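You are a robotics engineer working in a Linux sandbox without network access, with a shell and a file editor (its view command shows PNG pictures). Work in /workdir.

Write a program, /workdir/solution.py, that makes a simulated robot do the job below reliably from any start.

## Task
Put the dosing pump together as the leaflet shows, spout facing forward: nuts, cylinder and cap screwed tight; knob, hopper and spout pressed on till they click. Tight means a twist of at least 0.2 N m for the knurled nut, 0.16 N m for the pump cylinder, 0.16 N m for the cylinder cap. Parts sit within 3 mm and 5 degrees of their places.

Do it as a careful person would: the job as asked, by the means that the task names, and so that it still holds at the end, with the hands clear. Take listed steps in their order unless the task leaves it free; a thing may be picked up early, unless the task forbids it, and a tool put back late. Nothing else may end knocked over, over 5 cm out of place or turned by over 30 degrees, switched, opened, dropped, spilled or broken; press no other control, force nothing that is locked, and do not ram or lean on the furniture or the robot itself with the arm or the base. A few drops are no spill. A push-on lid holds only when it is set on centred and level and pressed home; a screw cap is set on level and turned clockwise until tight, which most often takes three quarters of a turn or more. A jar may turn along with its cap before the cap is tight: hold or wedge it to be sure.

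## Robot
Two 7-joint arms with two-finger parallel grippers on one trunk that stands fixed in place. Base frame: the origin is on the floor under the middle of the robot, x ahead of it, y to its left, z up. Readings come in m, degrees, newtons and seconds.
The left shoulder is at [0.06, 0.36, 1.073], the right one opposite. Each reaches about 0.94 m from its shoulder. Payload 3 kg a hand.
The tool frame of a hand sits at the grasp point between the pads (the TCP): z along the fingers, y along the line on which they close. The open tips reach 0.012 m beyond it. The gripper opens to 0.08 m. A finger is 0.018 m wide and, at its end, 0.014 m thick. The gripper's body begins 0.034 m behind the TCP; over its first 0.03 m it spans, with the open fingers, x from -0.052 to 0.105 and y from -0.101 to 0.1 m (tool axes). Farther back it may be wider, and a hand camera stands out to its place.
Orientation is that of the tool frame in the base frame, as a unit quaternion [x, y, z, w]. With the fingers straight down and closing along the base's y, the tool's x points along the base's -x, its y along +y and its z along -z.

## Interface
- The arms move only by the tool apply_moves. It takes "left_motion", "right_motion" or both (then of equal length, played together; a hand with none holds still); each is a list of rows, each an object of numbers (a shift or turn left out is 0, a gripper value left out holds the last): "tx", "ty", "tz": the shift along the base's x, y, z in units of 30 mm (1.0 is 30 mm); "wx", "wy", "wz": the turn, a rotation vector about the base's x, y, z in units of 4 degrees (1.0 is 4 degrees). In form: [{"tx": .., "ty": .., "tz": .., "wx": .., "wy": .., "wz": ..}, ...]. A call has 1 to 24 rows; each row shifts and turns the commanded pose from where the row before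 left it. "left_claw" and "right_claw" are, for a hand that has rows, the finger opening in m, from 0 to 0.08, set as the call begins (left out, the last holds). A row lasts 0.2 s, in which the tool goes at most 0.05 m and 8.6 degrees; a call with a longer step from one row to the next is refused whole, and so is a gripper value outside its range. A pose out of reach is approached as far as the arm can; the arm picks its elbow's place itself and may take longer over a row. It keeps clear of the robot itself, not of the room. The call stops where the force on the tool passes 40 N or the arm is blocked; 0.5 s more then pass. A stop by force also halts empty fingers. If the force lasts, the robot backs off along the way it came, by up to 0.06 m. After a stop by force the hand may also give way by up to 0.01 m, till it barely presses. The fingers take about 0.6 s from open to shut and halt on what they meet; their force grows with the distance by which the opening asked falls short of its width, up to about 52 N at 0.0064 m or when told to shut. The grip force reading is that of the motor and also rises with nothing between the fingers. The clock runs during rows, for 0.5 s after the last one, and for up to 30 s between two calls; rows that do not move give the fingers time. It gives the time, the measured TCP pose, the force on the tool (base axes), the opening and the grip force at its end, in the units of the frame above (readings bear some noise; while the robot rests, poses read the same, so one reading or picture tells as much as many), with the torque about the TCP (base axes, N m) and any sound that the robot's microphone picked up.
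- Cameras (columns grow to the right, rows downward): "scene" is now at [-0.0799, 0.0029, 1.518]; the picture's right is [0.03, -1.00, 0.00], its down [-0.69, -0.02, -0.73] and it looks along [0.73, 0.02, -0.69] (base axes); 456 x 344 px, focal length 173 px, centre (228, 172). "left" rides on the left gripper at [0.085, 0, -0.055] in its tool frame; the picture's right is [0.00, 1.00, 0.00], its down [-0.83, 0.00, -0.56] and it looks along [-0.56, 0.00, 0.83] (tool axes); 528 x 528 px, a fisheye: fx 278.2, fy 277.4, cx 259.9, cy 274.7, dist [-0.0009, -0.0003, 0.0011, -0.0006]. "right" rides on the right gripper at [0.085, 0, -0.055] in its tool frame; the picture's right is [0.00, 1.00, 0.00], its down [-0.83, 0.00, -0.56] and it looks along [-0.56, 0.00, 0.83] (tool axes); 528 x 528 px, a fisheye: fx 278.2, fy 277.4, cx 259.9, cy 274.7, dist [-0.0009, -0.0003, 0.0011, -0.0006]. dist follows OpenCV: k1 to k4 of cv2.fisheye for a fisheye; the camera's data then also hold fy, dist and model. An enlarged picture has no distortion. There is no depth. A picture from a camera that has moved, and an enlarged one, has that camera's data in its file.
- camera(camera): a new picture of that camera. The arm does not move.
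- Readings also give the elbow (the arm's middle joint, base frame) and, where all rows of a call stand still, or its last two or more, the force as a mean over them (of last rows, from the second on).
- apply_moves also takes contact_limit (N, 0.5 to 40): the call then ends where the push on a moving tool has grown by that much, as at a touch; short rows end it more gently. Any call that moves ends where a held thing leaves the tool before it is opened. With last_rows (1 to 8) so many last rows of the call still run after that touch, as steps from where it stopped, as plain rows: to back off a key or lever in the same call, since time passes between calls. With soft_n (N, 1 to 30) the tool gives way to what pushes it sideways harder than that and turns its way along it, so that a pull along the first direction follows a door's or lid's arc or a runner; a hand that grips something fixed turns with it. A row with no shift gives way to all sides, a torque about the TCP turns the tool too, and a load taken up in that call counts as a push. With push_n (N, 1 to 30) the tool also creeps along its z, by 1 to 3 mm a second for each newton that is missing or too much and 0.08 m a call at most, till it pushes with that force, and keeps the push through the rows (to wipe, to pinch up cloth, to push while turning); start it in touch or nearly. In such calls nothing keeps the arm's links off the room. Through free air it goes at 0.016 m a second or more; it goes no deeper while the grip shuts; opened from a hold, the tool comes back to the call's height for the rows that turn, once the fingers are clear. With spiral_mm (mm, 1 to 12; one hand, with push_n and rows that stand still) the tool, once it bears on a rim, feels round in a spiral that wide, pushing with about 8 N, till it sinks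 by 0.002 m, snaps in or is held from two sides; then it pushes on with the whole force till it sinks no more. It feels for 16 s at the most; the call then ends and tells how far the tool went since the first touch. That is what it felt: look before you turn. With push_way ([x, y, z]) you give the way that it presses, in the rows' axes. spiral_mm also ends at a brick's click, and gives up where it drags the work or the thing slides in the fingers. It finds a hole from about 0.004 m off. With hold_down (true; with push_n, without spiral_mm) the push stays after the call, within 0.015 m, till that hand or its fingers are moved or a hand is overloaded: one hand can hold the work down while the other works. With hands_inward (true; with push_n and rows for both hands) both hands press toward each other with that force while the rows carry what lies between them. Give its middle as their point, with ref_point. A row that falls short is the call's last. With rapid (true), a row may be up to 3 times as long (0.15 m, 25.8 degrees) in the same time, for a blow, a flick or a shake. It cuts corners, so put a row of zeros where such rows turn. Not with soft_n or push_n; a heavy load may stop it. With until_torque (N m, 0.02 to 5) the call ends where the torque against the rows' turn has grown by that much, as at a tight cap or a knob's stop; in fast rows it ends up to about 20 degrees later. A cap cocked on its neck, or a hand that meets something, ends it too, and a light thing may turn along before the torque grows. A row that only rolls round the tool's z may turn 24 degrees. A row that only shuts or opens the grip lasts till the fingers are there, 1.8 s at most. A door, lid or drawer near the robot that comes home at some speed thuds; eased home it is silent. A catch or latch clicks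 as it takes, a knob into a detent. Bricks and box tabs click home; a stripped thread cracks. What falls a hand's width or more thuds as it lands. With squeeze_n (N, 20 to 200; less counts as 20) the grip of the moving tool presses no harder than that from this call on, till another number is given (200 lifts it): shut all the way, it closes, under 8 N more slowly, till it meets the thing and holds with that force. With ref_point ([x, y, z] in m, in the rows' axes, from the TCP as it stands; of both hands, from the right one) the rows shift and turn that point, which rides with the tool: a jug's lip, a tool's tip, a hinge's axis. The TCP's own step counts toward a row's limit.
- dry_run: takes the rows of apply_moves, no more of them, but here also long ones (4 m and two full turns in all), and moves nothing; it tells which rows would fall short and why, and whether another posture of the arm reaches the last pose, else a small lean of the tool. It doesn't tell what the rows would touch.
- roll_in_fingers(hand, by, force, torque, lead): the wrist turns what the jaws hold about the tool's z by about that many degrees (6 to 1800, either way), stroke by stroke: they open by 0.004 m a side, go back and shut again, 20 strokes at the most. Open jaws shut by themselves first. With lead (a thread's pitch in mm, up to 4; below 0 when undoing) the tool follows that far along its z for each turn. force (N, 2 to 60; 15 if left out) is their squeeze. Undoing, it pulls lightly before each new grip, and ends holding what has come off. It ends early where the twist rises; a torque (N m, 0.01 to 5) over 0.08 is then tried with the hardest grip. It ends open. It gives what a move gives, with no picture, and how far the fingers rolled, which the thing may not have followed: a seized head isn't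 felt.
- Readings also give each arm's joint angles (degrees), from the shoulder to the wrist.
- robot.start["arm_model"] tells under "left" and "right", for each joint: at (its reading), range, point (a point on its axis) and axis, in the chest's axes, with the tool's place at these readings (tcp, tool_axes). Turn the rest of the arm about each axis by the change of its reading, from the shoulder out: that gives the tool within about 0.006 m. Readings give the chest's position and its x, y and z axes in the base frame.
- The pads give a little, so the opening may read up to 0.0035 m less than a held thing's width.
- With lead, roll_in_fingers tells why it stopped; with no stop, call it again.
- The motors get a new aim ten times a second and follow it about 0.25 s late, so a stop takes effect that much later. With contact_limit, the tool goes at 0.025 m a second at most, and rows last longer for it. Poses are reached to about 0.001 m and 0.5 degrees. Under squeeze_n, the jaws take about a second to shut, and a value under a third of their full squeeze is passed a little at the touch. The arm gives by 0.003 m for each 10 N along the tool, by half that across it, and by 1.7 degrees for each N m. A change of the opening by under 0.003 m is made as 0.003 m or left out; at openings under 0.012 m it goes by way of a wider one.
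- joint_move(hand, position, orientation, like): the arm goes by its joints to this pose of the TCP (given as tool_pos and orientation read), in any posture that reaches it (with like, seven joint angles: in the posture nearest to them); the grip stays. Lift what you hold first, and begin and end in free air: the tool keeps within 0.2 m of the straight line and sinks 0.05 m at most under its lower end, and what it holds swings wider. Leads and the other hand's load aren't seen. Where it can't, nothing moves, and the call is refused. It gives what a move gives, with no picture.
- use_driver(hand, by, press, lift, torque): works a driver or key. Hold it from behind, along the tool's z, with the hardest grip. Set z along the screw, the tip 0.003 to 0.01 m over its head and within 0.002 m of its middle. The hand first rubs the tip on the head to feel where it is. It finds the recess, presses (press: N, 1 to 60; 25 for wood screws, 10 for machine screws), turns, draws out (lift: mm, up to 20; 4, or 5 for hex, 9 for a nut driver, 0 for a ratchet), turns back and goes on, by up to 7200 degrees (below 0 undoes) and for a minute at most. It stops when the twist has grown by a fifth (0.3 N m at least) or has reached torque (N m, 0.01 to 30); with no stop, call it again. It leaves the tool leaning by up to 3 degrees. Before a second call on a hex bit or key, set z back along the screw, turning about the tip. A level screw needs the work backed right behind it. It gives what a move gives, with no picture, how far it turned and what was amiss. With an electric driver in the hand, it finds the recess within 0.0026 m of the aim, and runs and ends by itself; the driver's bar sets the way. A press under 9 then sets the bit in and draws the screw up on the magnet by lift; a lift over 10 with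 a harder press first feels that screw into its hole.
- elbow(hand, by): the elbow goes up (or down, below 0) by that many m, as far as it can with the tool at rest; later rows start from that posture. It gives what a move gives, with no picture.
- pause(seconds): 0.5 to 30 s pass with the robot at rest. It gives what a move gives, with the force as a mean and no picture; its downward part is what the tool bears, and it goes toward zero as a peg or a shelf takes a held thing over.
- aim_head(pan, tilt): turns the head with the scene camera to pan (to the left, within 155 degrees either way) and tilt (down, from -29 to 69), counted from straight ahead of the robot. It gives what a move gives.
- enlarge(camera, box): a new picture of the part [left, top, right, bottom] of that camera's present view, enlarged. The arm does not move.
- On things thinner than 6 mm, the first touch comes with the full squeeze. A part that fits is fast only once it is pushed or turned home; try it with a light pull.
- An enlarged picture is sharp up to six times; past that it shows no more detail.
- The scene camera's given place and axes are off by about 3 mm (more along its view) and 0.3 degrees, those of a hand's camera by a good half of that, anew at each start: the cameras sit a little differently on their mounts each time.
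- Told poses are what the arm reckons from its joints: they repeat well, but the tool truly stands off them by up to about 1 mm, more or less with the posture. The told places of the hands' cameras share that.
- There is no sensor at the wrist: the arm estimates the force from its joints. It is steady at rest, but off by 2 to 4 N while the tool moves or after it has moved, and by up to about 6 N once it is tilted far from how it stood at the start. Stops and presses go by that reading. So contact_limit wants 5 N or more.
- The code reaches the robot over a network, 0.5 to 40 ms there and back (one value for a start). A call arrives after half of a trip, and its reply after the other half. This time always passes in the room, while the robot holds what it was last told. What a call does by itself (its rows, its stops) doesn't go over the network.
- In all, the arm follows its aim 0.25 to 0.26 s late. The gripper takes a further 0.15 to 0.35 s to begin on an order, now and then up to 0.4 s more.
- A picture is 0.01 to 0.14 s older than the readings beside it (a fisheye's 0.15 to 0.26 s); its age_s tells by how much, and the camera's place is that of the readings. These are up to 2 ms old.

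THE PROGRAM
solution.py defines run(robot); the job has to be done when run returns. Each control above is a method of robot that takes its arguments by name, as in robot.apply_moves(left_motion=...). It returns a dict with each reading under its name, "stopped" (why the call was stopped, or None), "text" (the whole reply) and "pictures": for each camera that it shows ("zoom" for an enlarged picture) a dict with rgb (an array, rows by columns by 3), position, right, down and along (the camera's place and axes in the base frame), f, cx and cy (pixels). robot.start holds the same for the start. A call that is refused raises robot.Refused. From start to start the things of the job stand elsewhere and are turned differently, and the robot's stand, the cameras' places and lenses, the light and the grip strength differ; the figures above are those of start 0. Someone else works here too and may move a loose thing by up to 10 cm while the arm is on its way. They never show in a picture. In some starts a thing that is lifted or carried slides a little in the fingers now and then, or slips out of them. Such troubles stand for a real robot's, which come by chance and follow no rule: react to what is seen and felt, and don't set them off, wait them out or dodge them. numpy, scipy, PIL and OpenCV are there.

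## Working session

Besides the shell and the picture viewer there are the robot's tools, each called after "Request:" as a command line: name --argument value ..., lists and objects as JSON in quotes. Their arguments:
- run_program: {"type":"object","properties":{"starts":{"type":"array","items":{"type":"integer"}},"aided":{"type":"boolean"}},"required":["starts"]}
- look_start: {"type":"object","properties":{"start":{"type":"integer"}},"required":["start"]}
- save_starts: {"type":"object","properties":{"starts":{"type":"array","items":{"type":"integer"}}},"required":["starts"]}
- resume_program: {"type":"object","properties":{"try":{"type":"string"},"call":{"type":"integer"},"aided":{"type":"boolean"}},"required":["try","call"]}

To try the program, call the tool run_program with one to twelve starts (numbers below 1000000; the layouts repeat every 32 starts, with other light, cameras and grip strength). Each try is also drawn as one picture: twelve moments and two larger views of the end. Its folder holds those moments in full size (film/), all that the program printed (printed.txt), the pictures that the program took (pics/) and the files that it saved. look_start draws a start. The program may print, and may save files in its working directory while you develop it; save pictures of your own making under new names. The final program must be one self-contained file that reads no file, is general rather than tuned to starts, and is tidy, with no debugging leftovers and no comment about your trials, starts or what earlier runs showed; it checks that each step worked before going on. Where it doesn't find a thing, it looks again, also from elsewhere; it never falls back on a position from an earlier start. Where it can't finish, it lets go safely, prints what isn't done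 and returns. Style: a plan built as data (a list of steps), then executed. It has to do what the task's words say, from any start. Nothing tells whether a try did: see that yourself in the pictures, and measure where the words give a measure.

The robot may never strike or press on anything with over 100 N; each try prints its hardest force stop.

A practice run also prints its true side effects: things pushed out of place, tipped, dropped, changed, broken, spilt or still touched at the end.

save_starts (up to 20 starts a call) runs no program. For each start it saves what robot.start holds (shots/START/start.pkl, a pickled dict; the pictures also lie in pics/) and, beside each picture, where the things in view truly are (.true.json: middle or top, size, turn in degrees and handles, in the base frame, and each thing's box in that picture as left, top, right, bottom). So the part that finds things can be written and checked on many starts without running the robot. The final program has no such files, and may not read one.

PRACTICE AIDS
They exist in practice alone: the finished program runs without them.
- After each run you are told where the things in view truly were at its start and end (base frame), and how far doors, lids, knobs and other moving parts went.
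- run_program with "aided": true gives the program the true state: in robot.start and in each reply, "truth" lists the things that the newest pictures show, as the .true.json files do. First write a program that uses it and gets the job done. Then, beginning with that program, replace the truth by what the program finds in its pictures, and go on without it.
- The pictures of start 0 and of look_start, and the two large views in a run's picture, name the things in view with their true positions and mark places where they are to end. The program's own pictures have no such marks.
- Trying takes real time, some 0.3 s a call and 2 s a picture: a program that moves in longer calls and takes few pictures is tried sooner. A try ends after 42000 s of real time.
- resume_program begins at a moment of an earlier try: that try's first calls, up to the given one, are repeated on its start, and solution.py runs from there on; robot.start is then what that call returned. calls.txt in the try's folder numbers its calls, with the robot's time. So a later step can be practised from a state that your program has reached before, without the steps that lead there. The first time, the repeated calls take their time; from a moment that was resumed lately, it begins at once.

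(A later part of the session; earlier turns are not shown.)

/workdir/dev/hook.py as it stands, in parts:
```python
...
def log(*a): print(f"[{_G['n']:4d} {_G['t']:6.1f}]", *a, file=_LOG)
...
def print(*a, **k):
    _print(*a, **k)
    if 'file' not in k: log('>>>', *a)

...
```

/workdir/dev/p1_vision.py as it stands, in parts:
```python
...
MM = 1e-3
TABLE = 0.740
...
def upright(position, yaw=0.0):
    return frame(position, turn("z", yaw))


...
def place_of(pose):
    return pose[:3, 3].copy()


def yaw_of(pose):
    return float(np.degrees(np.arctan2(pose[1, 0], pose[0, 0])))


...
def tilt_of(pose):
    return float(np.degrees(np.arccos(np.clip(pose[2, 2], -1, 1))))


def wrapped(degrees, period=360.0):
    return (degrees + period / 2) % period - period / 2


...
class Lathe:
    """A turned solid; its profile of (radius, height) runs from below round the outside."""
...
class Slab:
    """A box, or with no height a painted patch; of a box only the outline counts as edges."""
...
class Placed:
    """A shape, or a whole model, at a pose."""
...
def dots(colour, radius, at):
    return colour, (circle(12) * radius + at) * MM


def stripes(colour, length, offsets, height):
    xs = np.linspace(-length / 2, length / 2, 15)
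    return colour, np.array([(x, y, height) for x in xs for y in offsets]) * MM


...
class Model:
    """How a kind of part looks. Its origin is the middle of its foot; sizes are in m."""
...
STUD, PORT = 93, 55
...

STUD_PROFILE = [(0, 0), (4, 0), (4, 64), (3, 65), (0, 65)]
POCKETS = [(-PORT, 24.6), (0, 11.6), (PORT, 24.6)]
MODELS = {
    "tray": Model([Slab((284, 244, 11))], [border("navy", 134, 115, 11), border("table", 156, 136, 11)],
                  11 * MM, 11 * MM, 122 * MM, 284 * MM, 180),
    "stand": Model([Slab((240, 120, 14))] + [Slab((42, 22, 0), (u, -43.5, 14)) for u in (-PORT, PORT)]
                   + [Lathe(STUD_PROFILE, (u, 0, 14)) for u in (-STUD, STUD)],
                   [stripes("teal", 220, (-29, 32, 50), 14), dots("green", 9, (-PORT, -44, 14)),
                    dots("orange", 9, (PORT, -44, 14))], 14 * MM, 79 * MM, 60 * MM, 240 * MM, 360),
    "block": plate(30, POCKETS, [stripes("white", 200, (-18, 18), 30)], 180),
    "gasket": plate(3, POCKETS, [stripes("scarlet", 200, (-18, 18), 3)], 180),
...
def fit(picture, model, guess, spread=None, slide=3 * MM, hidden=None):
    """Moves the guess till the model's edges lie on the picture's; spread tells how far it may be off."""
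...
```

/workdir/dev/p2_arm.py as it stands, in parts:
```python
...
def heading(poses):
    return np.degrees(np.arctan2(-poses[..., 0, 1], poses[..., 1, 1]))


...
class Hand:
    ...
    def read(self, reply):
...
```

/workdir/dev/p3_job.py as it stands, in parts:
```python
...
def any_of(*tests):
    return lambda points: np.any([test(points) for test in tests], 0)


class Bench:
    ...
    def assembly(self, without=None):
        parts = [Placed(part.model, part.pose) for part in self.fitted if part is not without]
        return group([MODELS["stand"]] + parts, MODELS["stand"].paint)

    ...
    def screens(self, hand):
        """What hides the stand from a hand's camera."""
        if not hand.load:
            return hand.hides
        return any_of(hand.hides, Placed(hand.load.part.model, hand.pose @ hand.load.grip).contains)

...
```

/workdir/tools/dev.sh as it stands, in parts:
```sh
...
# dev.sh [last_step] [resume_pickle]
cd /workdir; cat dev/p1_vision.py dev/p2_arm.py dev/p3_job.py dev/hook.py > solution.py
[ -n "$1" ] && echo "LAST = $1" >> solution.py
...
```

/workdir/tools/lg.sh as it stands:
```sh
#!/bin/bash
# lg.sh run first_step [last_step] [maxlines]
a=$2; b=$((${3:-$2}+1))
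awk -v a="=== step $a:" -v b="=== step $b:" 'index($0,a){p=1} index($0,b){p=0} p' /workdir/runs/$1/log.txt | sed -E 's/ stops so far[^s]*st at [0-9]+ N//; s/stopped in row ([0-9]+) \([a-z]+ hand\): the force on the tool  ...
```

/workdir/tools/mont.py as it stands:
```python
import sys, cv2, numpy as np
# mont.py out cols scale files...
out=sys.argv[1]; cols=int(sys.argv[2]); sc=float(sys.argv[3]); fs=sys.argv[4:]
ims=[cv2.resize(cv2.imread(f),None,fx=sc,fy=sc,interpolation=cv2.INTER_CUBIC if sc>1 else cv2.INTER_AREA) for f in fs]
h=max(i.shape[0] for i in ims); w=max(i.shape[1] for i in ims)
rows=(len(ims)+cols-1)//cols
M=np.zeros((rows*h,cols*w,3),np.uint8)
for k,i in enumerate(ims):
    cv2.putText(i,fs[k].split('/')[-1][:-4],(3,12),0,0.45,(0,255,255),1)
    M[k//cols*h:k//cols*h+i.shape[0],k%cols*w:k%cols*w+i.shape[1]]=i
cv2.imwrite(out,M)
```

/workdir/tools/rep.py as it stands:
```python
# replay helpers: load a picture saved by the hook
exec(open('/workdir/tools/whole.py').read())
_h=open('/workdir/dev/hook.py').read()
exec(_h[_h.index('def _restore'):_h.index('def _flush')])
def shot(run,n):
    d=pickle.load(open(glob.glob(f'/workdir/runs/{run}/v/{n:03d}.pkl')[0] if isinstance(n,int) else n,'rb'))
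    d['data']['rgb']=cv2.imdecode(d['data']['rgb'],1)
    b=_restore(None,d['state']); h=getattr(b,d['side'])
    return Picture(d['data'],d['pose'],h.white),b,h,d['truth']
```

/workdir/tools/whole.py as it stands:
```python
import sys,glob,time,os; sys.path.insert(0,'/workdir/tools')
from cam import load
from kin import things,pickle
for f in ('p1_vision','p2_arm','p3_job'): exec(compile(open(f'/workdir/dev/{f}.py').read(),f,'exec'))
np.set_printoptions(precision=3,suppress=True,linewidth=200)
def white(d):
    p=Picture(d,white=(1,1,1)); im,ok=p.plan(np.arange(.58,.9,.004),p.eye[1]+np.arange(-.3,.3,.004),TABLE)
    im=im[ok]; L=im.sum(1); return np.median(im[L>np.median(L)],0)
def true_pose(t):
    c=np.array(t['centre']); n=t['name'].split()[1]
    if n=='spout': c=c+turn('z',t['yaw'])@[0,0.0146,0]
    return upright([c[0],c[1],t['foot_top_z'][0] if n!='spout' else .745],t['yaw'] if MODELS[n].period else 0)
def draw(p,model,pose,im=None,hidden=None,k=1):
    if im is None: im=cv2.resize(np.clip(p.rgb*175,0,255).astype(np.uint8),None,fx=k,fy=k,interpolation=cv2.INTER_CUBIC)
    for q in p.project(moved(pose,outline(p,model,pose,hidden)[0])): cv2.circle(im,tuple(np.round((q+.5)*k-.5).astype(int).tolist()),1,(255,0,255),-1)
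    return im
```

```bash
cd /workdir && W=150 tools/lg.sh 032_start6 9 9 400 | grep -v ' fit ' | head -60; echo; W=190 tools/lg.sh 032_start4 8 8 400 | awk '!/ fit cover/ || /^p/' | awk '!/ fit stand/ || /^p/' | head -70
```

```text
180 === step 9: setting the nut in on the IN side and screwing it tight   cpu 29 wall 500
181 L r17 dt4.9  [499.2,420.3,999.6] y-127 l-0 q7 -139 F [0.1,0.5,0.2] w57.8
182 R r14 dt3.3 claw: 0.048 [615.2,-275.3,806.2] y-0 l0 q7 10 F [0.5,-0.3,-0.1] w48.6
184 R r1 dt0.8  [614.6,-275.7,791.5] y-0 l0 q7 10 F [-0.9,1.3,0.8] w48.6
185 R r1 dt1.7 cl: 8 [614.2,-275.6,761.1] y0 l-0 q7 10 F [0.0,0.7,-0.4] w48.6
186 R r2 dt1.9 sq: 30,claw: 0.0 [614.4,-275.6,761.0] y0 l-0 q7 10 F [-0.3,0.9,-0.5] w27.0
187 R r3 dt1.1  [614.0,-275.4,780.7] y0 l-0 q7 10 F [0.1,0.2,-1.4] w27.0
188 R r14 dt3.4  [746.8,7.0,860.3] y14 l-0 q7 16 F [1.0,-0.3,0.9] w27.0
191 R r3 dt1.6  [747.4,7.2,839.2] y14 l0 q7 17 F [-0.3,-0.7,-1.7] w27.0
192 R r2 dt0.9  [747.4,7.1,838.8] y13 l-0 q7 18 F [0.3,-0.1,-1.7] w27.0
193 R r2 dt1.1 cl: 9 [747.3,7.2,830.5] y13 l-0 q7 18 F [-1.6,1.4,1.3] w27.3
194 R r1 dt1.1 claw: 0.0373 [747.2,7.2,829.3] y13 l-0 q7 18 F [0.3,1.2,-0.4] w37.0
195 R r4 dt1.3  [747.8,7.1,865.3] y13 l-0 q7 18 F [-0.7,-0.4,-0.2] w37.0
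196 R r6 dt1.8 claw: 0.037 [747.6,7.5,858.9] y10 l-0 q7 20 F [0.1,0.3,-0.2] w37.0
198 R r1 dt0.9  [747.8,7.7,849.3] y10 l-0 q7 20 F [0.8,-1.6,0.8] w37.0
199 R r3 dt1.1  [747.4,7.3,824.2] y10 l-0 q7 20 F [0.9,-0.3,0.4] w37.0
200 R r10 dt2.5 claw: 0.037 [747.9,7.5,823.6] y-152 l-0 q7 -167 F [-0.7,0.0,-1.0] w37.0
201 R r12 dt4.3 sq: 22,until_torque: 0.45,claw: 0.0 [747.7,7.3,822.9] y-57 l-0 q7 83 F [-0.3,0.1,-1.6] w27.0
202 R r12 dt4.1 claw: 0.037 [747.0,7.5,823.8] y-153 l-0 q7 -166 F [-0.8,-1.2,0.1] w37.0
203 R r12 dt3.5 sq: 22,until_torque: 0.45,claw: 0.0 [747.8,7.0,822.7] y-57 l-0 q7 83 F [4.5,-1.5,1.4] w27.0
204 R r12 dt3.3 claw: 0.037 [746.9,7.6,823.9] y-152 l-0 q7 -167 F [0.4,0.4,1.7] w37.0
205 R r12 dt3.6 sq: 22,until_torque: 0.45,claw: 0.0 [748.0,6.8,822.9] y-57 l-0 q7 83 F [3.6,-1.2,0.7] w27.5
206 R r12 dt3.7 claw: 0.037 [747.6,7.9,823.7] y-152 l-0 q7 -167 F [1.3,-0.3,-0.1] w37.5
207 R r12 dt4.6 sq: 22,until_torque: 0.45,claw: 0.0 [747.7,7.2,822.7] y-57 l-0 q7 82 F [0.5,0.4,-0.5] w26.7
208 R r12 dt3.5 claw: 0.037 [746.8,7.8,823.7] y-153 l0 q7 -166 F [-0.8,1.3,-0.3] w36.7
209 R r12 dt3.8 sq: 22,until_torque: 0.45,claw: 0.0 [747.8,6.8,823.1] y-57 l-0 q7 83 F [3.6,0.6,1.5] w27.0
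210 R r12 dt3.2 claw: 0.037 [747.4,7.3,823.1] y-153 l-0 q7 -167 F [-0.5,-0.9,-1.0] w37.0
211 R r12 dt3.5 sq: 22,until_torque: 0.45,claw: 0.0 [747.7,7.0,822.6] y-57 l-0 q7 83 F [0.1,-1.8,0.7] w27.3
212 R r12 dt3.1 claw: 0.037 [747.6,6.8,823.4] y-152 l0 q7 -167 F [0.1,0.3,0.4] w37.3
213 R r12 dt4.4 sq: 22,until_torque: 0.45,claw: 0.0 [747.8,7.3,822.5] y-57 l-0 q7 83 F [1.4,-2.7,-0.2] w26.2
214 R r12 dt3.3 claw: 0.037 [747.5,6.6,823.2] y-153 l-0 q7 -167 F [-0.2,-1.0,-0.6] w37.0
215 R r12 dt4.8 sq: 22,until_torque: 0.45,claw: 0.0 [747.9,7.4,822.8] y-57 l-0 q7 83 F [1.9,0.4,1.3] w27.0
216 R r12 dt3.4 claw: 0.037 [747.4,7.9,823.9] y-153 l-0 q7 -166 F [-0.8,-0.4,-0.1] w37.0
217 R r12 dt4.6 sq: 22,until_torque: 0.45,claw: 0.0 [746.5,8.0,823.7] y-56 l-0 q7 83 F [-1.3,0.7,0.6] w26.2
218 R r12 dt3.4 claw: 0.037 [746.6,7.7,823.3] y-152 l-0 q7 -166 F [-0.3,0.6,0.3] w37.3
219 R r12 dt5.4 sq: 22,until_torque: 0.45,claw: 0.0 [746.8,7.4,823.8] y-57 l-0 q7 83 F [-2.8,-2.4,-0.2] w26.2
220 R r7 dt2.7 claw: 0.037 [747.0,8.4,824.0] y72 l0 q7 -38 F [0.8,-0.1,0.5] w37.0
221 R roll_ r0 dt70.6 by: 900,force: 15,torque: 0.3,lead: 1.25 [747.4,6.0,823.8] y-79 l-0 q7 102 F [0.4,0.1,-0.7] w42.4 fingers rolled: 871.0 strokes:
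222 R roll_ r0 dt37.9 by: 900,force: 15,torque: 0.3,lead: 1.25 [747.6,5.7,823.6] y47 l0 q7 -16 F [0.9,0.2,-0.1] w42.4 fingers rolled: 231.0 strokes: 4
223 R r4 dt1.3 claw: 0.037 [747.4,5.8,863.3] y47 l0 q7 -16 F [-0.1,0.7,0.3] w37.5
225 >>> Done: setting the nut in on the IN side and screwing it tight

148 === step 8: setting the cover in   cpu 24 wall 410
149 L r15 dt4.5 claw: 0.064 [742.4,358.4,874.9] y1 l0 q7 -3 F [1.4,2.4,-1.5] w64.0
p55 150 fit cover sup 0.90 col 0.90 at [743.2,358.7,744.3] yaw 0.8 tilt 0.0 shift [0.5,0.6,-0.4] | err [0.2,-1.3] z -0.7 yaw -0.2
151 L r3 dt1.3  [743.0,358.9,795.2] y1 l0 q7 -4 F [-1.3,2.7,2.1] w64.0
152 L r1 dt1.7 cl: 8 [742.8,359.3,764.8] y1 l0 q7 -4 F [-1.9,0.9,1.4] w64.0
153 L r2 dt1.8 sq: 200,claw: 0.0 [742.8,358.9,764.9] y1 l0 q7 -4 F [-3.8,1.3,-0.6] w47.9
154 L r3 dt1.2  [742.7,359.1,783.7] y1 l0 q7 -3 F [-3.1,1.3,-3.6] w47.9
155 L r24 dt5.3  [666.5,108.6,856.5] y-156 l0 q7 -122 F [-0.5,1.2,-5.7] w47.9
156 L r5 dt1.5  [655.5,72.4,856.1] y-179 l0 q7 -138 F [0.1,2.9,-5.3] w47.9
p56 157 fit cover sup 0.83 col 0.89 at [655.1,72.4,834.9] yaw -178.9 tilt 0.4 shift [0.1,-0.1,-0.9] | err [-0.8,-0.7] z -0.1 yaw 0.1
p57 158 fit stand sup 0.45 col 0.19 at [654.6,9.1,740.0] yaw -179.8 tilt 0.0 shift [-1.7,2.3,-0.0] | err [-1.4,2.1] z -0.0 yaw -0.8
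158 fit None sup 0.65 at [747.6,9.2,819.0] yaw 179.7 tilt 0.0 shift [-0.0,-0.1,-0.0] 
159 L r2 dt1.9  [654.4,9.4,856.8] y-180 l0 q7 -135 F [-1.1,2.6,-3.7] w47.9
160 L r2 dt1.0  [654.7,10.6,844.2] y-180 l0 q7 -135 F [-2.2,2.0,-5.3] w47.9
161 L r2 dt1.1 cl: 14 [655.4,9.6,835.6] y-180 l0 q7 -135 F [-0.5,-0.1,0.9] w47.9
p58 162 fit cover sup 0.84 col 0.88 at [654.5,9.4,814.4] yaw 179.9 tilt 2.6 shift [-0.5,0.0,-0.0] | err [-1.0,-0.5] z 4.4 yaw -0.1 tilt 3
163 L r1 dt1.0 cl: 25 [654.4,9.8,839.2] y180 l-2 q7 -134 F [-0.3,-0.9,-6.9] w47.9
164 L r22 dt4.9 cl: 25 [654.6,9.7,836.8] y180 l-2 q7 -134 F [0.0,1.7,-5.5] w47.9
165 L r2 dt0.9 cl: 14 [654.8,9.8,836.0] y180 l-2 q7 -134 F [-1.0,1.3,2.1] w47.9
p59 166 fit cover sup 0.84 col 0.86 at [654.2,9.7,814.6] yaw 179.7 tilt 2.5 shift [-0.4,-0.0,-0.2] | err [-1.3,-1.3] z 4.6 yaw -0.3 tilt 3
167 L r1 dt1.1 cl: 25 [654.0,9.8,838.8] y180 l-4 q7 -132 F [-1.8,-1.0,-7.3] w47.9
168 L r22 dt4.9 cl: 25 [654.1,9.4,837.0] y-180 l-4 q7 -132 F [-0.7,1.2,-1.5] w47.9
169 L r2 dt0.9 cl: 14 [654.2,9.4,836.5] y180 l-4 q7 -132 F [-0.5,-1.1,1.7] w47.9
p60 170 fit cover sup 0.85 col 0.87 at [654.0,9.2,815.0] yaw 179.9 tilt 2.3 shift [-0.5,-0.0,-0.1] | err [-1.6,-0.7] z 4.0 yaw -0.1 tilt 2
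171 L r1 dt1.0 cl: 25 [653.7,10.1,840.1] y180 l-6 q7 -130 F [-1.8,-0.5,-5.2] w47.9
172 L r22 dt4.9 cl: 25 [654.0,9.9,836.6] y180 l-6 q7 -130 F [0.1,-1.2,-4.5] w47.9
173 L r2 dt0.9 cl: 14 [654.2,10.2,835.2] y180 l-6 q7 -131 F [0.4,0.2,-0.1] w47.9
p61 174 fit cover sup 0.86 col 0.89 at [654.2,10.1,813.6] yaw 179.7 tilt 3.1 shift [-0.6,0.0,-0.1] | err [-1.3,-0.9] z 4.6 yaw -0.3 tilt 3
175 L r1 dt1.0 cl: 25 [653.5,10.1,838.5] y180 l-9 q7 -128 F [1.4,1.3,-6.6] w47.9
176 L r22 dt4.9 cl: 25 [653.3,9.6,836.3] y180 l-9 q7 -128 F [-0.3,2.1,-6.2] w47.9
177 L r2 dt0.9 cl: 14 [653.6,9.8,835.6] y180 l-9 q7 -128 F [0.8,1.8,-2.7] w47.9
p62 178 fit cover sup 0.88 col 0.87 at [654.1,9.7,813.8] yaw 179.8 tilt 2.8 shift [-0.5,-0.0,-0.2] | err [-1.4,-1.3] z 4.8 yaw -0.2 tilt 3
179 L r1 dt1.3 cl: 25 [653.5,10.2,846.9] y180 l-9 q7 -128 F [-2.6,1.4,-7.0] w47.9
179 >>> Setback in setting the cover in: the cover didnt go in
180 L r3 dt2.1 cl: 20 [653.4,10.6,876.4] y180 l-9 q7 -129 F [-1.9,2.4,-4.3] w47.9
181 L r6 dt1.7  [652.9,75.6,857.6] y-180 l-11 q7 -130 F [-1.1,0.0,-6.9] w47.9
p63 182 fit cover sup 0.87 col 0.90 at [654.4,75.6,835.8] yaw -179.9 tilt 0.4 shift [-0.1,-0.0,-0.0] | err [-0.5,-0.4] z -0.2 yaw 0.1
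p64 183 fit stand sup 0.51 col 0.37 at [654.4,8.6,740.0] yaw -179.4 tilt 0.0 shift [-0.3,-1.2,-0.0] | err [-1.6,0.6] z -0.0 yaw -0.4
183 fit None sup 0.69 at [747.5,9.2,819.0] yaw -179.4 tilt 0.1 shift [0.1,-0.3,-0.0] 
184 L r2 dt1.5  [653.4,8.0,857.7] y-179 l-12 q7 -125 F [-0.4,1.0,-5.4] w47.9
185 L r2 dt0.9  [652.3,8.9,844.8] y-179 l-12 q7 -124 F [-2.2,1.9,-5.8] w47.9
186 L r2 dt1.1 cl: 14 [653.1,8.7,835.4] y-179 l-11 q7 -125 F [1.8,0.7,-1.4] w47.9
p65 187 fit cover sup 0.91 col 0.89 at [653.9,8.6,813.5] yaw -179.5 tilt 2.9 shift [-0.7,0.0,-0.1] | err [-1.6,-0.4] z 4.5 yaw -0.5 tilt 3
188 L r1 dt0.9 cl: 25 [652.3,8.9,838.2] y-180 l-14 q7 -122 F [3.0,0.0,-8.0] w47.9
189 L r22 dt5.0 cl: 25 [652.5,7.7,836.0] y-179 l-14 q7 -121 F [-0.9,0.0,-4.2] w47.9
190 L r2 dt0.9 cl: 14 [652.6,7.7,835.8] y-179 l-14 q7 -121 F [0.1,-1.1,-0.8] w47.9
p66 191 fit cover sup 0.89 col 0.87 at [654.0,7.6,813.8] yaw -179.0 tilt 2.4 shift [-0.4,-0.0,-0.2] | err [-0.6,-1.3] z 3.8 yaw -0.0 tilt 2
192 L r1 dt0.9 cl: 25 [651.8,7.9,839.0] y-179 l-16 q7 -119 F [0.7,1.7,-6.9] w47.9
193 L r22 dt4.9 cl: 25 [651.8,7.4,835.5] y-179 l-16 q7 -118 F [-1.8,1.6,-5.3] w47.9
194 L r2 dt0.9 cl: 14 [652.0,7.7,834.8] y-179 l-16 q7 -118 F [-3.2,2.4,-5.1] w47.9
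p67 195 fit cover sup 0.89 col 0.87 at [654.1,7.7,812.8] yaw -178.9 tilt 0.8 shift [-0.1,-0.0,-0.0] | err [-0.7,-0.3] z 0.8 yaw 0.1 tilt 1
196 L r2 dt1.4 cl: 14 [651.9,7.5,822.0] y-179 l-17 q7 -117 F [0.0,1.3,-4.0] w47.9
p68 197 fit cover sup 0.92 col 0.85 at [654.3,7.5,800.1] yaw -178.9 tilt 0.2 shift [0.0,-0.0,0.0] | err [-0.7,-0.5] z -0.9 yaw 0.1
198 L r2 dt1.5 cl: 14 [652.2,7.2,811.7] y-179 l-17 q7 -116 F [1.0,3.8,4.7] w47.9
p69 199 fit cover sup 0.87 col 0.85 at [654.0,7.2,789.7] yaw -178.9 tilt 2.2 shift [-0.5,0.0,-0.1] | err [-0.6,-0.8] z 2.7 yaw 0.1 tilt 2
200 L r1 dt1.0 cl: 25 [651.5,7.5,813.6] y-179 l-19 q7 -113 F [5.5,-0.2,-7.0] w47.9
201 L r22 dt5.0 cl: 25 [651.2,6.8,811.1] y-179 l-19 q7 -113 F [-0.6,1.4,-5.1] w47.9
202 L r2 dt0.9 cl: 14 [651.8,7.0,810.1] y-179 l-19 q7 -113 F [0.2,2.5,1.0] w47.9
p70 203 fit cover sup 0.89 col 0.90 at [654.4,7.0,788.2] yaw -178.9 tilt 0.7 shift [-0.0,0.0,0.0] | err [-0.5,-1.0] z 0.2 yaw 0.1 tilt 1
204 L r1 dt1.6 cl: 25 [651.2,7.5,811.7] y-179 l-19 q7 -112 F [-1.6,2.2,-5.4] w47.9
205 L r22 dt5.7 cl: 25 [651.2,7.0,807.5] y-179 l-20 q7 -112 F [-0.1,2.9,-6.4] w47.9
206 L r2 dt0.9 cl: 14 [651.2,7.0,807.5] y-179 l-20 q7 -112 F [0.1,3.2,-5.9] w47.9
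p71 207 fit cover sup 0.90 col 0.89 at [654.1,7.1,785.6] yaw -178.9 tilt 0.2 shift [-0.1,0.0,-0.1] | err [-0.9,-1.0] z -1.4 yaw 0.1
208 L r1 dt1.3 claw: 0.0579 [651.5,7.0,807.8] y-179 l-19 q7 -112 F [-1.6,0.8,-0.9] w57.7
209 L r6 dt1.7  [651.6,7.7,917.8] y-179 l-19 q7 -120 F [-3.0,1.8,0.2] w57.7
p72 210 fit stand sup 0.44 col 0.87 at [654.5,6.8,740.0] yaw -178.9 tilt 0.0 shift [0.1,-1.8,-0.0] | err [-1.5,-1.2] z -0.0 yaw 0.1
p73 211 fit cover sup 0.88 col 0.98 at [654.3,7.6,786.1] yaw -179.1 tilt 0.1 shift [-0.2,0.8,-0.9] | err [-0.7,-0.5] z -0.9 yaw -0.1
211 >>> Done: setting the cover in
```

```bash
cd /workdir && R=runs/032_start4/v; python3 tools/mont.py /tmp/a.png 3 1 $R/057.jpg $R/064.jpg $R/072.jpg $R/058.jpg $R/073.jpg runs/032_start9/v/$(W=30 tools/lg.sh 032_start9 2 2 400 | grep '^p.*stand' | tail -1 | awk '{printf "%03d", substr($1,2)}').jpg; for s in 4 9 10; do for k in 9 10 11; do W=250 tools/lg.sh 032_start$s $k $k 400 | awk '/until_torque/{n++; if(/stopped|STOP/) st=1} /roll_/{match($0,/rolled: [0-9.]+/); r=r" "substr($0,RSTART+8,RLENGTH-8)} END{printf "strokes %d stop %d roll %s; ", n, st, r}'; done; echo; done
```

```text
strokes 10 stop 1 roll  1.0; strokes 9 stop 1 roll  415.0; strokes 4 stop 1 roll  2.0; 
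strokes 10 stop 0 roll  196.0; strokes 10 stop 0 roll  399.0; strokes 4 stop 1 roll  1.0; 
strokes 9 stop 1 roll  355.0; strokes 10 stop 0 roll  166.0; strokes 4 stop 1 roll  11.0; 
```

View /tmp/a.png

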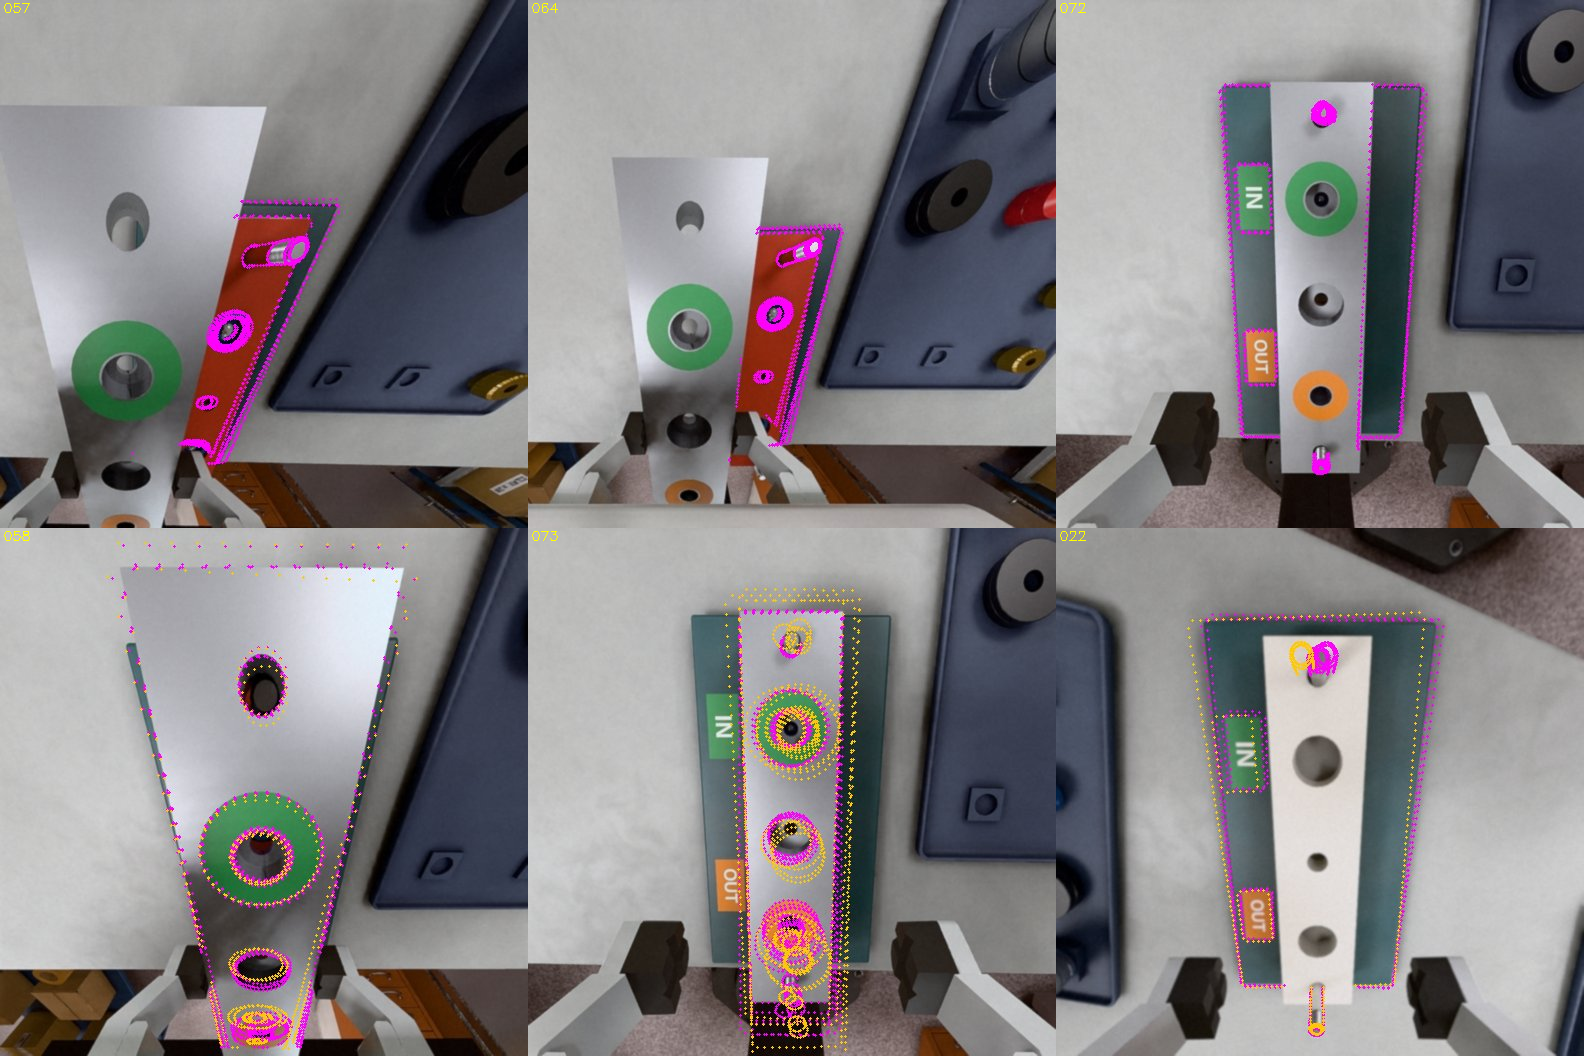

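```bash
cd /workdir && cat > /tmp/c.py <<'E'
exec(open('/workdir/tools/rep.py').read())
import re
def stand_pics(run):
    out=[]; step=None; pic=None
    for l in open(f'/workdir/runs/{run}/log.txt'):
        if '=== step' in l: step=int(l.split('step ')[1].split(':')[0])
        m=re.search(r'picture (\d+) (\w+)',l)
        if m: pic=int(m[1]); side=m[2]
        if ' fit stand' in l and pic and (not out or out[-1][1]!=pic): out.append((step,pic,side))
    return out
for run in ('032_start4','032_start6','032_start9','032_start10'):
    print(run)
    for step,n,side in stand_pics(run):
        if step not in (1,2,7,8): continue
        p,b,h,tr=shot(run,n)
        kind={2:'block',7:'gasket',8:'cover'}.get(step)
        without=next((q for q in b.fitted if q.kind==kind),None)
        if step==1 and p.dist is None: continue
        hidden=b.screens(h)
        if without: hidden=any_of(hidden,Placed(without.model,b.stand@without.pose).contains)
        t=[x for x in tr if 'stand' in x['name']][0]; guess=upright((*t['centre'][:2],TABLE),t['yaw'])
        o=f"{step} p{n} {'aim' if h.load else 'chk'} toolyaw {heading(h.pose):5.0f}"
        for sz,st in ((0.03,.02),(1,.02),(1.5,.2)):
            s=max((fit(p,b.assembly(without),guess@upright((0,0,0),y),(5*MM,5*MM,sz*MM,st,st,2),6*MM,hidden) for y in (0,-1.6,1.6)),key=lambda s:s.support)
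            e=(place_of(s.pose)-place_of(guess))/MM
            o+=f" | {s.support:.2f} {e[0]:4.1f} {e[1]:4.1f} {e[2]:4.1f} y{wrapped(yaw_of(s.pose)-t['yaw']):5.2f} t{tilt_of(s.pose):.1f}"
        print(o)
E
python3 /tmp/c.py; for s in 4 6 9 10; do for k in 2 7 8; do W=250 tools/lg.sh 032_start$s $k $k 900 | grep -E '^p.* fit (block|gasket|cover)' | awk '{for(i=1;i<=NF;i++) if($i=="yaw"){printf "%s ", $(i+1); break}} END{printf " || "}'; done; echo; done
```

```text
032_start4
1 p14 chk toolyaw     0 | 0.61 -0.6 -2.3 -0.0 y-0.07 t0.0 | 0.72  0.2 -1.8 -2.1 y-0.28 t0.0 | 0.74  0.1 -1.9 -2.4 y-0.33 t0.2
1 p16 chk toolyaw     0 | 0.66 -0.4 -1.7 -0.0 y-0.07 t0.0 | 0.76  0.2 -1.5 -1.9 y-0.12 t0.0 | 0.79  0.3 -1.7 -2.2 y-0.15 t0.5
2 p19 aim toolyaw     1 | 0.65 -0.1  0.8 -0.0 y 0.23 t0.0 | 0.67 -0.3  0.0 -1.2 y 0.18 t0.0 | 0.71 -0.3 -0.3 -1.7 y 0.11 t0.2
2 p23 chk toolyaw     1 | 0.41  0.2 -0.4 -0.0 y-0.01 t0.0 | 0.67 -0.2 -0.6 -2.7 y-0.04 t0.0 | 0.68 -0.1 -0.7 -2.7 y-0.01 t0.2
7 p47 aim toolyaw     2 | 0.58 -0.2  1.2  0.0 y 0.44 t0.0 | 0.59 -0.0  0.6 -0.7 y 0.27 t0.0 | 0.64 -0.0  1.3  0.1 y 0.30 t0.4
7 p53 chk toolyaw     1 | 0.41  0.3 -0.2 -0.0 y-0.01 t0.0 | 0.51  0.4 -0.2 -1.8 y-0.05 t0.0 | 0.53  0.3 -0.6 -1.9 y-0.02 t0.4
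8 p57 aim toolyaw  -179 | 0.45 -1.3  2.8 -0.0 y-1.29 t0.0 | 0.52 -1.2  2.9 -1.2 y-1.89 t0.0 | 0.53 -1.7  1.8  0.1 y-0.33 t0.7
8 p64 aim toolyaw  -180 | 0.51 -1.6  0.6 -0.0 y-0.39 t0.0 | 0.53 -1.4 -0.1 -1.2 y-0.38 t0.0 | 0.59 -1.7  0.1 -0.8 y-0.14 t0.5
8 p72 chk toolyaw  -179 | 0.42 -1.5 -1.2 -0.0 y 0.10 t0.0 | 0.53 -1.3 -1.1 -1.1 y 0.03 t0.0 | 0.47 -2.0 -1.4  0.1 y 0.17 t0.5
032_start6
1 p14 chk toolyaw     0 | 0.69 -0.3 -0.4 -0.0 y-0.44 t0.0 | 0.72  0.2 -0.3 -1.0 y-0.44 t0.0 | 0.72  0.3 -0.3 -1.1 y-0.45 t0.1
1 p16 chk toolyaw     0 | 0.66  0.1  0.1 -0.0 y 0.10 t0.0 | 0.70  0.5  0.1 -1.4 y 0.10 t0.0 | 0.70  0.5  0.1 -1.4 y 0.10 t0.1
1 p18 chk toolyaw     0 | 0.65  0.7 -0.2 -0.0 y-0.15 t0.0 | 0.72  0.9  0.0 -1.7 y-0.25 t0.0 | 0.73  0.9 -0.1 -2.1 y-0.22 t0.2
2 p21 aim toolyaw   -16 | 0.60  1.4  1.1 -0.0 y 0.25 t0.0 | 0.64  0.9  0.4 -1.3 y 0.24 t0.0 | 0.76  1.1  0.0 -1.7 y-0.01 t0.6
2 p26 chk toolyaw   -16 | 0.37  1.8  2.8 -0.0 y 1.84 t0.0 | 0.62  0.9 -0.2 -2.8 y-0.15 t0.0 | 0.70  0.9 -0.1 -2.8 y-0.15 t0.3
7 p50 aim toolyaw   -16 | 0.43  0.7  1.9 -0.0 y-0.39 t0.0 | 0.56  0.9  0.5 -2.1 y-0.14 t0.0 | 0.56  1.1  0.5 -2.0 y-0.06 t0.2
7 p54 chk toolyaw   -16 | 0.57  0.5  0.6 -0.0 y-0.38 t0.0 | 0.57  0.7  0.5 -0.8 y-0.41 t0.0 | 0.59  0.1 -0.4 -0.2 y-0.00 t0.6
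8 p58 aim toolyaw   164 | 0.60 -0.5  0.6 -0.0 y-0.16 t0.0 | 0.62 -0.6  0.1 -0.8 y-0.15 t0.0 | 0.72 -1.0  0.3 -0.9 y-0.20 t0.6
8 p62 chk toolyaw   164 | 0.46 -0.9 -0.5 -0.0 y 0.07 t0.0 | 0.64 -1.2 -0.3 -2.3 y-0.04 t0.0 | 0.68 -1.2 -0.3 -2.4 y-0.10 t0.4
032_start9
1 p14 chk toolyaw     0 | 0.61 -0.3 -0.8 -0.0 y-0.51 t0.0 | 0.66 -0.1 -0.9 -1.6 y-0.49 t0.0 | 0.69  0.0 -0.9 -1.7 y-0.49 t0.4
2 p17 aim toolyaw    19 | 0.61 -0.2  1.0 -0.0 y 0.02 t0.0 | 0.62 -0.2  0.2 -1.1 y-0.04 t0.0 | 0.65 -0.1  0.1 -1.3 y-0.18 t0.3
2 p22 chk toolyaw    19 | 0.31 -0.4 -0.3 -0.0 y-0.41 t0.0 | 0.63  0.2 -0.1 -2.1 y-0.44 t0.0 | 0.64  0.1 -0.2 -2.4 y-0.44 t0.1
7 p46 aim toolyaw    19 | 0.42  0.3  0.7 -0.0 y 0.00 t0.0 | 0.43  0.3  0.4 -0.7 y 0.43 t0.0 | 0.49  0.3  0.7 -0.4 y 0.13 t0.7
7 p52 chk toolyaw    19 | 0.43  0.4 -0.2 -0.0 y-0.35 t0.0 | 0.52  0.3 -0.3 -1.5 y-0.37 t0.0 | 0.54  0.4 -0.5 -1.6 y-0.33 t0.2
8 p56 aim toolyaw    19 | 0.52 -0.0  0.8 -0.0 y-0.02 t0.0 | 0.53  0.0  0.5 -0.6 y 0.06 t0.0 | 0.55  0.0  0.8 -0.5 y-0.02 t0.3
8 p61 chk toolyaw    19 | 0.45  0.5  0.1 -0.0 y-0.22 t0.0 | 0.66  0.4 -0.1 -1.7 y-0.32 t0.0 | 0.67  0.4 -0.1 -1.7 y-0.31 t0.1
032_start10
1 p14 chk toolyaw    -0 | 0.67 -0.5 -0.6 -0.0 y-0.03 t0.0 | 0.75  0.4 -1.1 -2.1 y 0.17 t0.0 | 0.75  0.3 -1.0 -2.2 y 0.13 t0.2
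1 p16 chk toolyaw     0 | 0.71 -0.4 -0.8 -0.0 y 0.11 t0.0 | 0.77 -0.2 -0.9 -1.4 y 0.19 t0.0 | 0.78 -0.2 -0.9 -1.4 y 0.18 t0.2
2 p19 aim toolyaw    39 | 0.64 -0.4  1.1 -0.0 y 0.10 t0.0 | 0.66  0.1  0.2 -1.5 y 0.02 t0.0 | 0.72  0.2  0.4 -1.3 y 0.05 t0.3
2 p23 chk toolyaw    39 | 0.54  0.0  0.6 -0.0 y-0.18 t0.0 | 0.60 -0.0  0.5 -0.9 y-0.18 t0.0 | 0.69  0.3  0.7 -1.2 y-0.17 t0.4
7 p47 aim toolyaw    39 | 0.58 -0.4  1.0  0.0 y-0.13 t0.0 | 0.57 -0.2  0.6 -0.5 y-0.16 t0.0 | 0.65 -0.4  1.4  0.3 y-0.02 t0.5
7 p51 chk toolyaw    39 | 0.56  0.3  0.5 -0.0 y-0.28 t0.0 | 0.67  0.6  0.6 -1.1 y-0.32 t0.0 | 0.68  0.6  0.5 -1.3 y-0.30 t0.1
8 p55 aim toolyaw    38 | 0.61 -0.6  1.4  0.0 y-0.08 t0.0 | 0.61 -0.3  1.0 -0.6 y-0.12 t0.0 | 0.69 -0.7  1.2 -0.1 y-0.55 t0.5
8 p60 chk toolyaw    39 | 0.56  0.4  0.6 -0.0 y-0.26 t0.0 | 0.65  0.7  0.5 -1.1 y-0.29 t0.0 | 0.72  0.8  0.4 -1.5 y-0.26 t0.4
0.9 0.9 1.1 1.1 1.2 1.2  || 1.0 2.0 1.8 1.2 1.1 1.1 1.1 1.0  || 0.8 -178.9 179.9 179.7 179.9 179.7 179.8 -179.9 -179.5 -179.0 -178.9 -178.9 -178.9 -178.9 -178.9 -179.1  || 
175.7 163.7 163.9 163.9 163.9 163.9 163.8  || 175.7 163.7 163.7 163.8 163.8 164.0  || -4.2 164.1 163.9 163.9 163.9 163.9  || 
26.4 18.6 18.9 19.0 19.1 19.0 18.9  || 26.4 19.1 19.4 19.1 19.1 19.1 19.0 19.0  || 26.3 19.3 18.9 18.8 19.0 18.8 19.0  || 
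177.5 -141.1 -141.1 -141.1 -141.1 -141.1  || 177.4 -140.7 -141.2 -141.3 -141.3 -141.4  || -2.5 38.3 38.8 38.7 38.9 38.8 38.8  || 
```

```bash
cd /workdir && cat > /tmp/d.py <<'E'
exec(open('/tmp/c.py').read().split('for run in')[0])
S=[]
for run in ('032_start4','032_start6','032_start9','032_start10'):
    for step,n,side in stand_pics(run):
        if step not in (1,2,3,8,9,11): continue
        p,b,h,tr=shot(run,n)
        if p.dist is not None or (h.load and step in (3,)): continue
        kind={2:'block',7:'gasket',8:'cover'}.get(step)
        without=next((q for q in b.fitted if q.kind==kind),None)
        hidden=b.screens(h)
        if without: hidden=any_of(hidden,Placed(without.model,b.stand@without.pose).contains)
        t=[x for x in tr if 'stand' in x['name']][0]; guess=upright((*t['centre'][:2],TABLE),t['yaw'])
        s=fit(p,b.assembly(without),guess,(5*MM,5*MM,1*MM,.02,.02,2),6*MM,hidden)
        S.append((p,b,without,hidden,upright((*s.pose[:2,3],TABLE),yaw_of(s.pose)),step,bool(h.load)))
S=S[::2]; print(len(S))
old=MODELS['stand']
def ev(L=240,W=120,H=14,lw=42,lh=22,lv=-43.5,lz=None,lu=55):
    lz=H if lz is None else lz
    MODELS['stand']=replace(old,shapes=[Slab((L,W,H))]+[Slab((lw,lh,0),(u,lv,lz)) for u in (-lu,lu)]+[Lathe(STUD_PROFILE,(u,0,14)) for u in (-STUD,STUD)])
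    return np.mean([fit(p,b.assembly(w),g,(5*MM,5*MM,.03*MM,.02,.02,2),2*MM,hid).support for p,b,w,hid,g,*_ in S])
P=dict(L=240,W=120,H=14,lw=42,lh=22,lv=-43.5,lu=55)
for k,vs in (('H',(14,13,12,11,10)),('W',(118,119,120,121,122)),('L',(237,238,239,240,241,242)),('lv',(-45,-44.5,-44,-43.5,-43,-42.5)),('lw',(40,41,42,43,44)),('lh',(20,21,22,23)),('lu',(54,55,56)),('H',(13,12.5,12,11.5,11))):
    r={v:ev(**{**P,k:v}) for v in vs}; P[k]=max(r,key=r.get); print(k,{v:round(x,3) for v,x in r.items()},flush=True)
E
time python3 /tmp/d.py
```

```text
27
H {14: np.float64(0.616), 13: np.float64(0.659), 12: np.float64(0.683), 11: np.float64(0.662), 10: np.float64(0.639)}
W {118: np.float64(0.639), 119: np.float64(0.67), 120: np.float64(0.683), 121: np.float64(0.649), 122: np.float64(0.631)}
L {237: np.float64(0.672), 238: np.float64(0.672), 239: np.float64(0.678), 240: np.float64(0.683), 241: np.float64(0.677), 242: np.float64(0.668)}
lv {-45: np.float64(0.674), -44.5: np.float64(0.678), -44: np.float64(0.684), -43.5: np.float64(0.683), -43: np.float64(0.682), -42.5: np.float64(0.684)}
lw {40: np.float64(0.684), 41: np.float64(0.684), 42: np.float64(0.684), 43: np.float64(0.682), 44: np.float64(0.679)}
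lh {20: np.float64(0.683), 21: np.float64(0.683), 22: np.float64(0.684), 23: np.float64(0.679)}
lu {54: np.float64(0.68), 55: np.float64(0.684), 56: np.float64(0.683)}
H {13: np.float64(0.663), 12.5: np.float64(0.677), 12: np.float64(0.684), 11.5: np.float64(0.673), 11: np.float64(0.666)}
real	1m51.835s
user	3m3.603s
sys	0m0.667s
```

```bash
cd /workdir && python3 - <<'E'
p='dev/p1_vision.py'; s=open(p).read()
s=s.replace('''STUD_PROFILE = [(0, 0), (4, 0), (4, 64), (3, 65), (0, 65)]''','''STUD_PROFILE = [(0, 0), (4, 0), (4, 66), (3, 67), (0, 67)]''')
a=s.index('    "stand": Model('); b=s.index('    "block": plate')
s=s[:a]+'''    "stand": Model([Slab((240, 120, 12))] + [Slab((42, 22, 0), (u, -43.7, 12)) for u in (-PORT, PORT)]
                   + [Lathe(STUD_PROFILE, (u, 0, 12)) for u in (-STUD, STUD)],
                   [stripes("teal", 220, (-29, 32, 50), 12), dots("green", 9, (-PORT, -44, 12)),
                    dots("orange", 9, (PORT, -44, 12))], 12 * MM, 79 * MM, 60 * MM, 240 * MM, 360),
'''+s[b:]
open(p,'w').write(s)
E
sed -i 's/for sz,st in ((0.03,.02),(1,.02),(1.5,.2)):/for sz,st in ((0.03,.02),(.3,.1)):/; s/if step not in (1,2,7,8)/if step not in (2,7,8)/' /tmp/c.py; python3 /tmp/c.py
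```

```text
032_start4
2 p19 aim toolyaw     1 | 0.68 -0.2 -0.3  0.0 y-0.21 t0.0 | 0.69 -0.2 -0.2  0.1 y-0.12 t0.1
2 p23 chk toolyaw     1 | 0.59  0.1 -0.4 -0.0 y-0.02 t0.0 | 0.77 -0.1 -0.7 -1.1 y-0.01 t0.2
7 p47 aim toolyaw     2 | 0.52 -0.1  0.8 -0.0 y 0.12 t0.0 | 0.53 -0.3  1.1  0.1 y 0.38 t0.0
7 p53 chk toolyaw     1 | 0.53  0.3 -0.2 -0.0 y-0.03 t0.0 | 0.60  0.2 -0.4 -0.9 y-0.03 t0.1
8 p57 aim toolyaw  -179 | 0.53 -1.4  0.7  0.0 y-0.02 t0.0 | 0.55 -1.5  0.7  0.0 y-0.11 t0.1
8 p64 aim toolyaw  -180 | 0.59 -1.6 -0.5  0.0 y 0.11 t0.0 | 0.59 -1.6 -0.4  0.2 y 0.08 t0.0
8 p72 chk toolyaw  -179 | 0.60 -1.5 -0.9 -0.0 y-0.03 t0.0 | 0.73 -1.3 -0.8 -0.7 y 0.03 t0.2
032_start6
2 p21 aim toolyaw   -16 | 0.75  1.0  0.2 -0.0 y-0.23 t0.0 | 0.76  1.1  0.1 -0.1 y-0.18 t0.1
2 p26 chk toolyaw   -16 | 0.62  1.0 -0.3 -0.0 y-0.15 t0.0 | 0.75  1.0 -0.2 -0.9 y-0.16 t0.1
7 p50 aim toolyaw   -16 | 0.40  1.3  1.8  0.0 y 0.47 t0.0 | 0.51  1.1  0.6 -1.0 y-0.33 t0.2
7 p54 chk toolyaw   -16 | 0.62  0.5  0.5 -0.0 y-0.33 t0.0 | 0.66  0.9  0.1 -0.6 y-0.10 t0.1
8 p58 aim toolyaw   164 | 0.61 -0.6  0.2 -0.0 y 0.05 t0.0 | 0.67 -0.8  0.0 -0.3 y-0.15 t0.3
8 p62 chk toolyaw   164 | 0.66 -1.0 -0.3 -0.0 y 0.00 t0.0 | 0.75 -1.2 -0.4 -0.5 y-0.07 t0.2
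032_start9
2 p17 aim toolyaw    19 | 0.67  0.0 -0.1  0.0 y-0.50 t0.0 | 0.67  0.0  0.0  0.2 y-0.49 t0.0
2 p22 chk toolyaw    19 | 0.53  0.1 -0.2 -0.0 y-0.45 t0.0 | 0.64 -0.0 -0.2 -0.7 y-0.46 t0.1
7 p46 aim toolyaw    19 | 0.54  0.4  0.3  0.0 y-0.26 t0.0 | 0.56  0.3  0.3 -0.0 y-0.26 t0.1
7 p52 chk toolyaw    19 | 0.52  0.3 -0.4 -0.0 y-0.39 t0.0 | 0.58  0.2 -0.4 -0.5 y-0.38 t0.2
8 p56 aim toolyaw    19 | 0.59  0.1  0.4  0.0 y-0.25 t0.0 | 0.60  0.1  0.3 -0.1 y-0.21 t0.1
8 p61 chk toolyaw    19 | 0.59  0.4 -0.2 -0.0 y-0.34 t0.0 | 0.70  0.3 -0.3 -0.6 y-0.35 t0.2
032_start10
2 p19 aim toolyaw    39 | 0.66  0.2  0.3 -0.0 y-0.37 t0.0 | 0.69  0.3  0.3  0.1 y-0.20 t0.2
2 p23 chk toolyaw    39 | 0.76  0.2  0.5 -0.0 y-0.21 t0.0 | 0.79  0.2  0.5 -0.1 y-0.18 t0.1
7 p47 aim toolyaw    39 | 0.52 -0.1  0.6  0.0 y-0.41 t0.0 | 0.58  0.0  0.8  0.5 y-0.41 t0.2
7 p51 chk toolyaw    39 | 0.66  0.5  0.5 -0.0 y-0.32 t0.0 | 0.70  0.5  0.4 -0.3 y-0.28 t0.2
8 p55 aim toolyaw    38 | 0.61 -0.2  1.0  0.0 y-0.39 t0.0 | 0.63 -0.1  1.2  0.3 y-0.31 t0.2
8 p60 chk toolyaw    39 | 0.72  0.6  0.4 -0.0 y-0.36 t0.0 | 0.77  0.7  0.3 -0.2 y-0.29 t0.2
```

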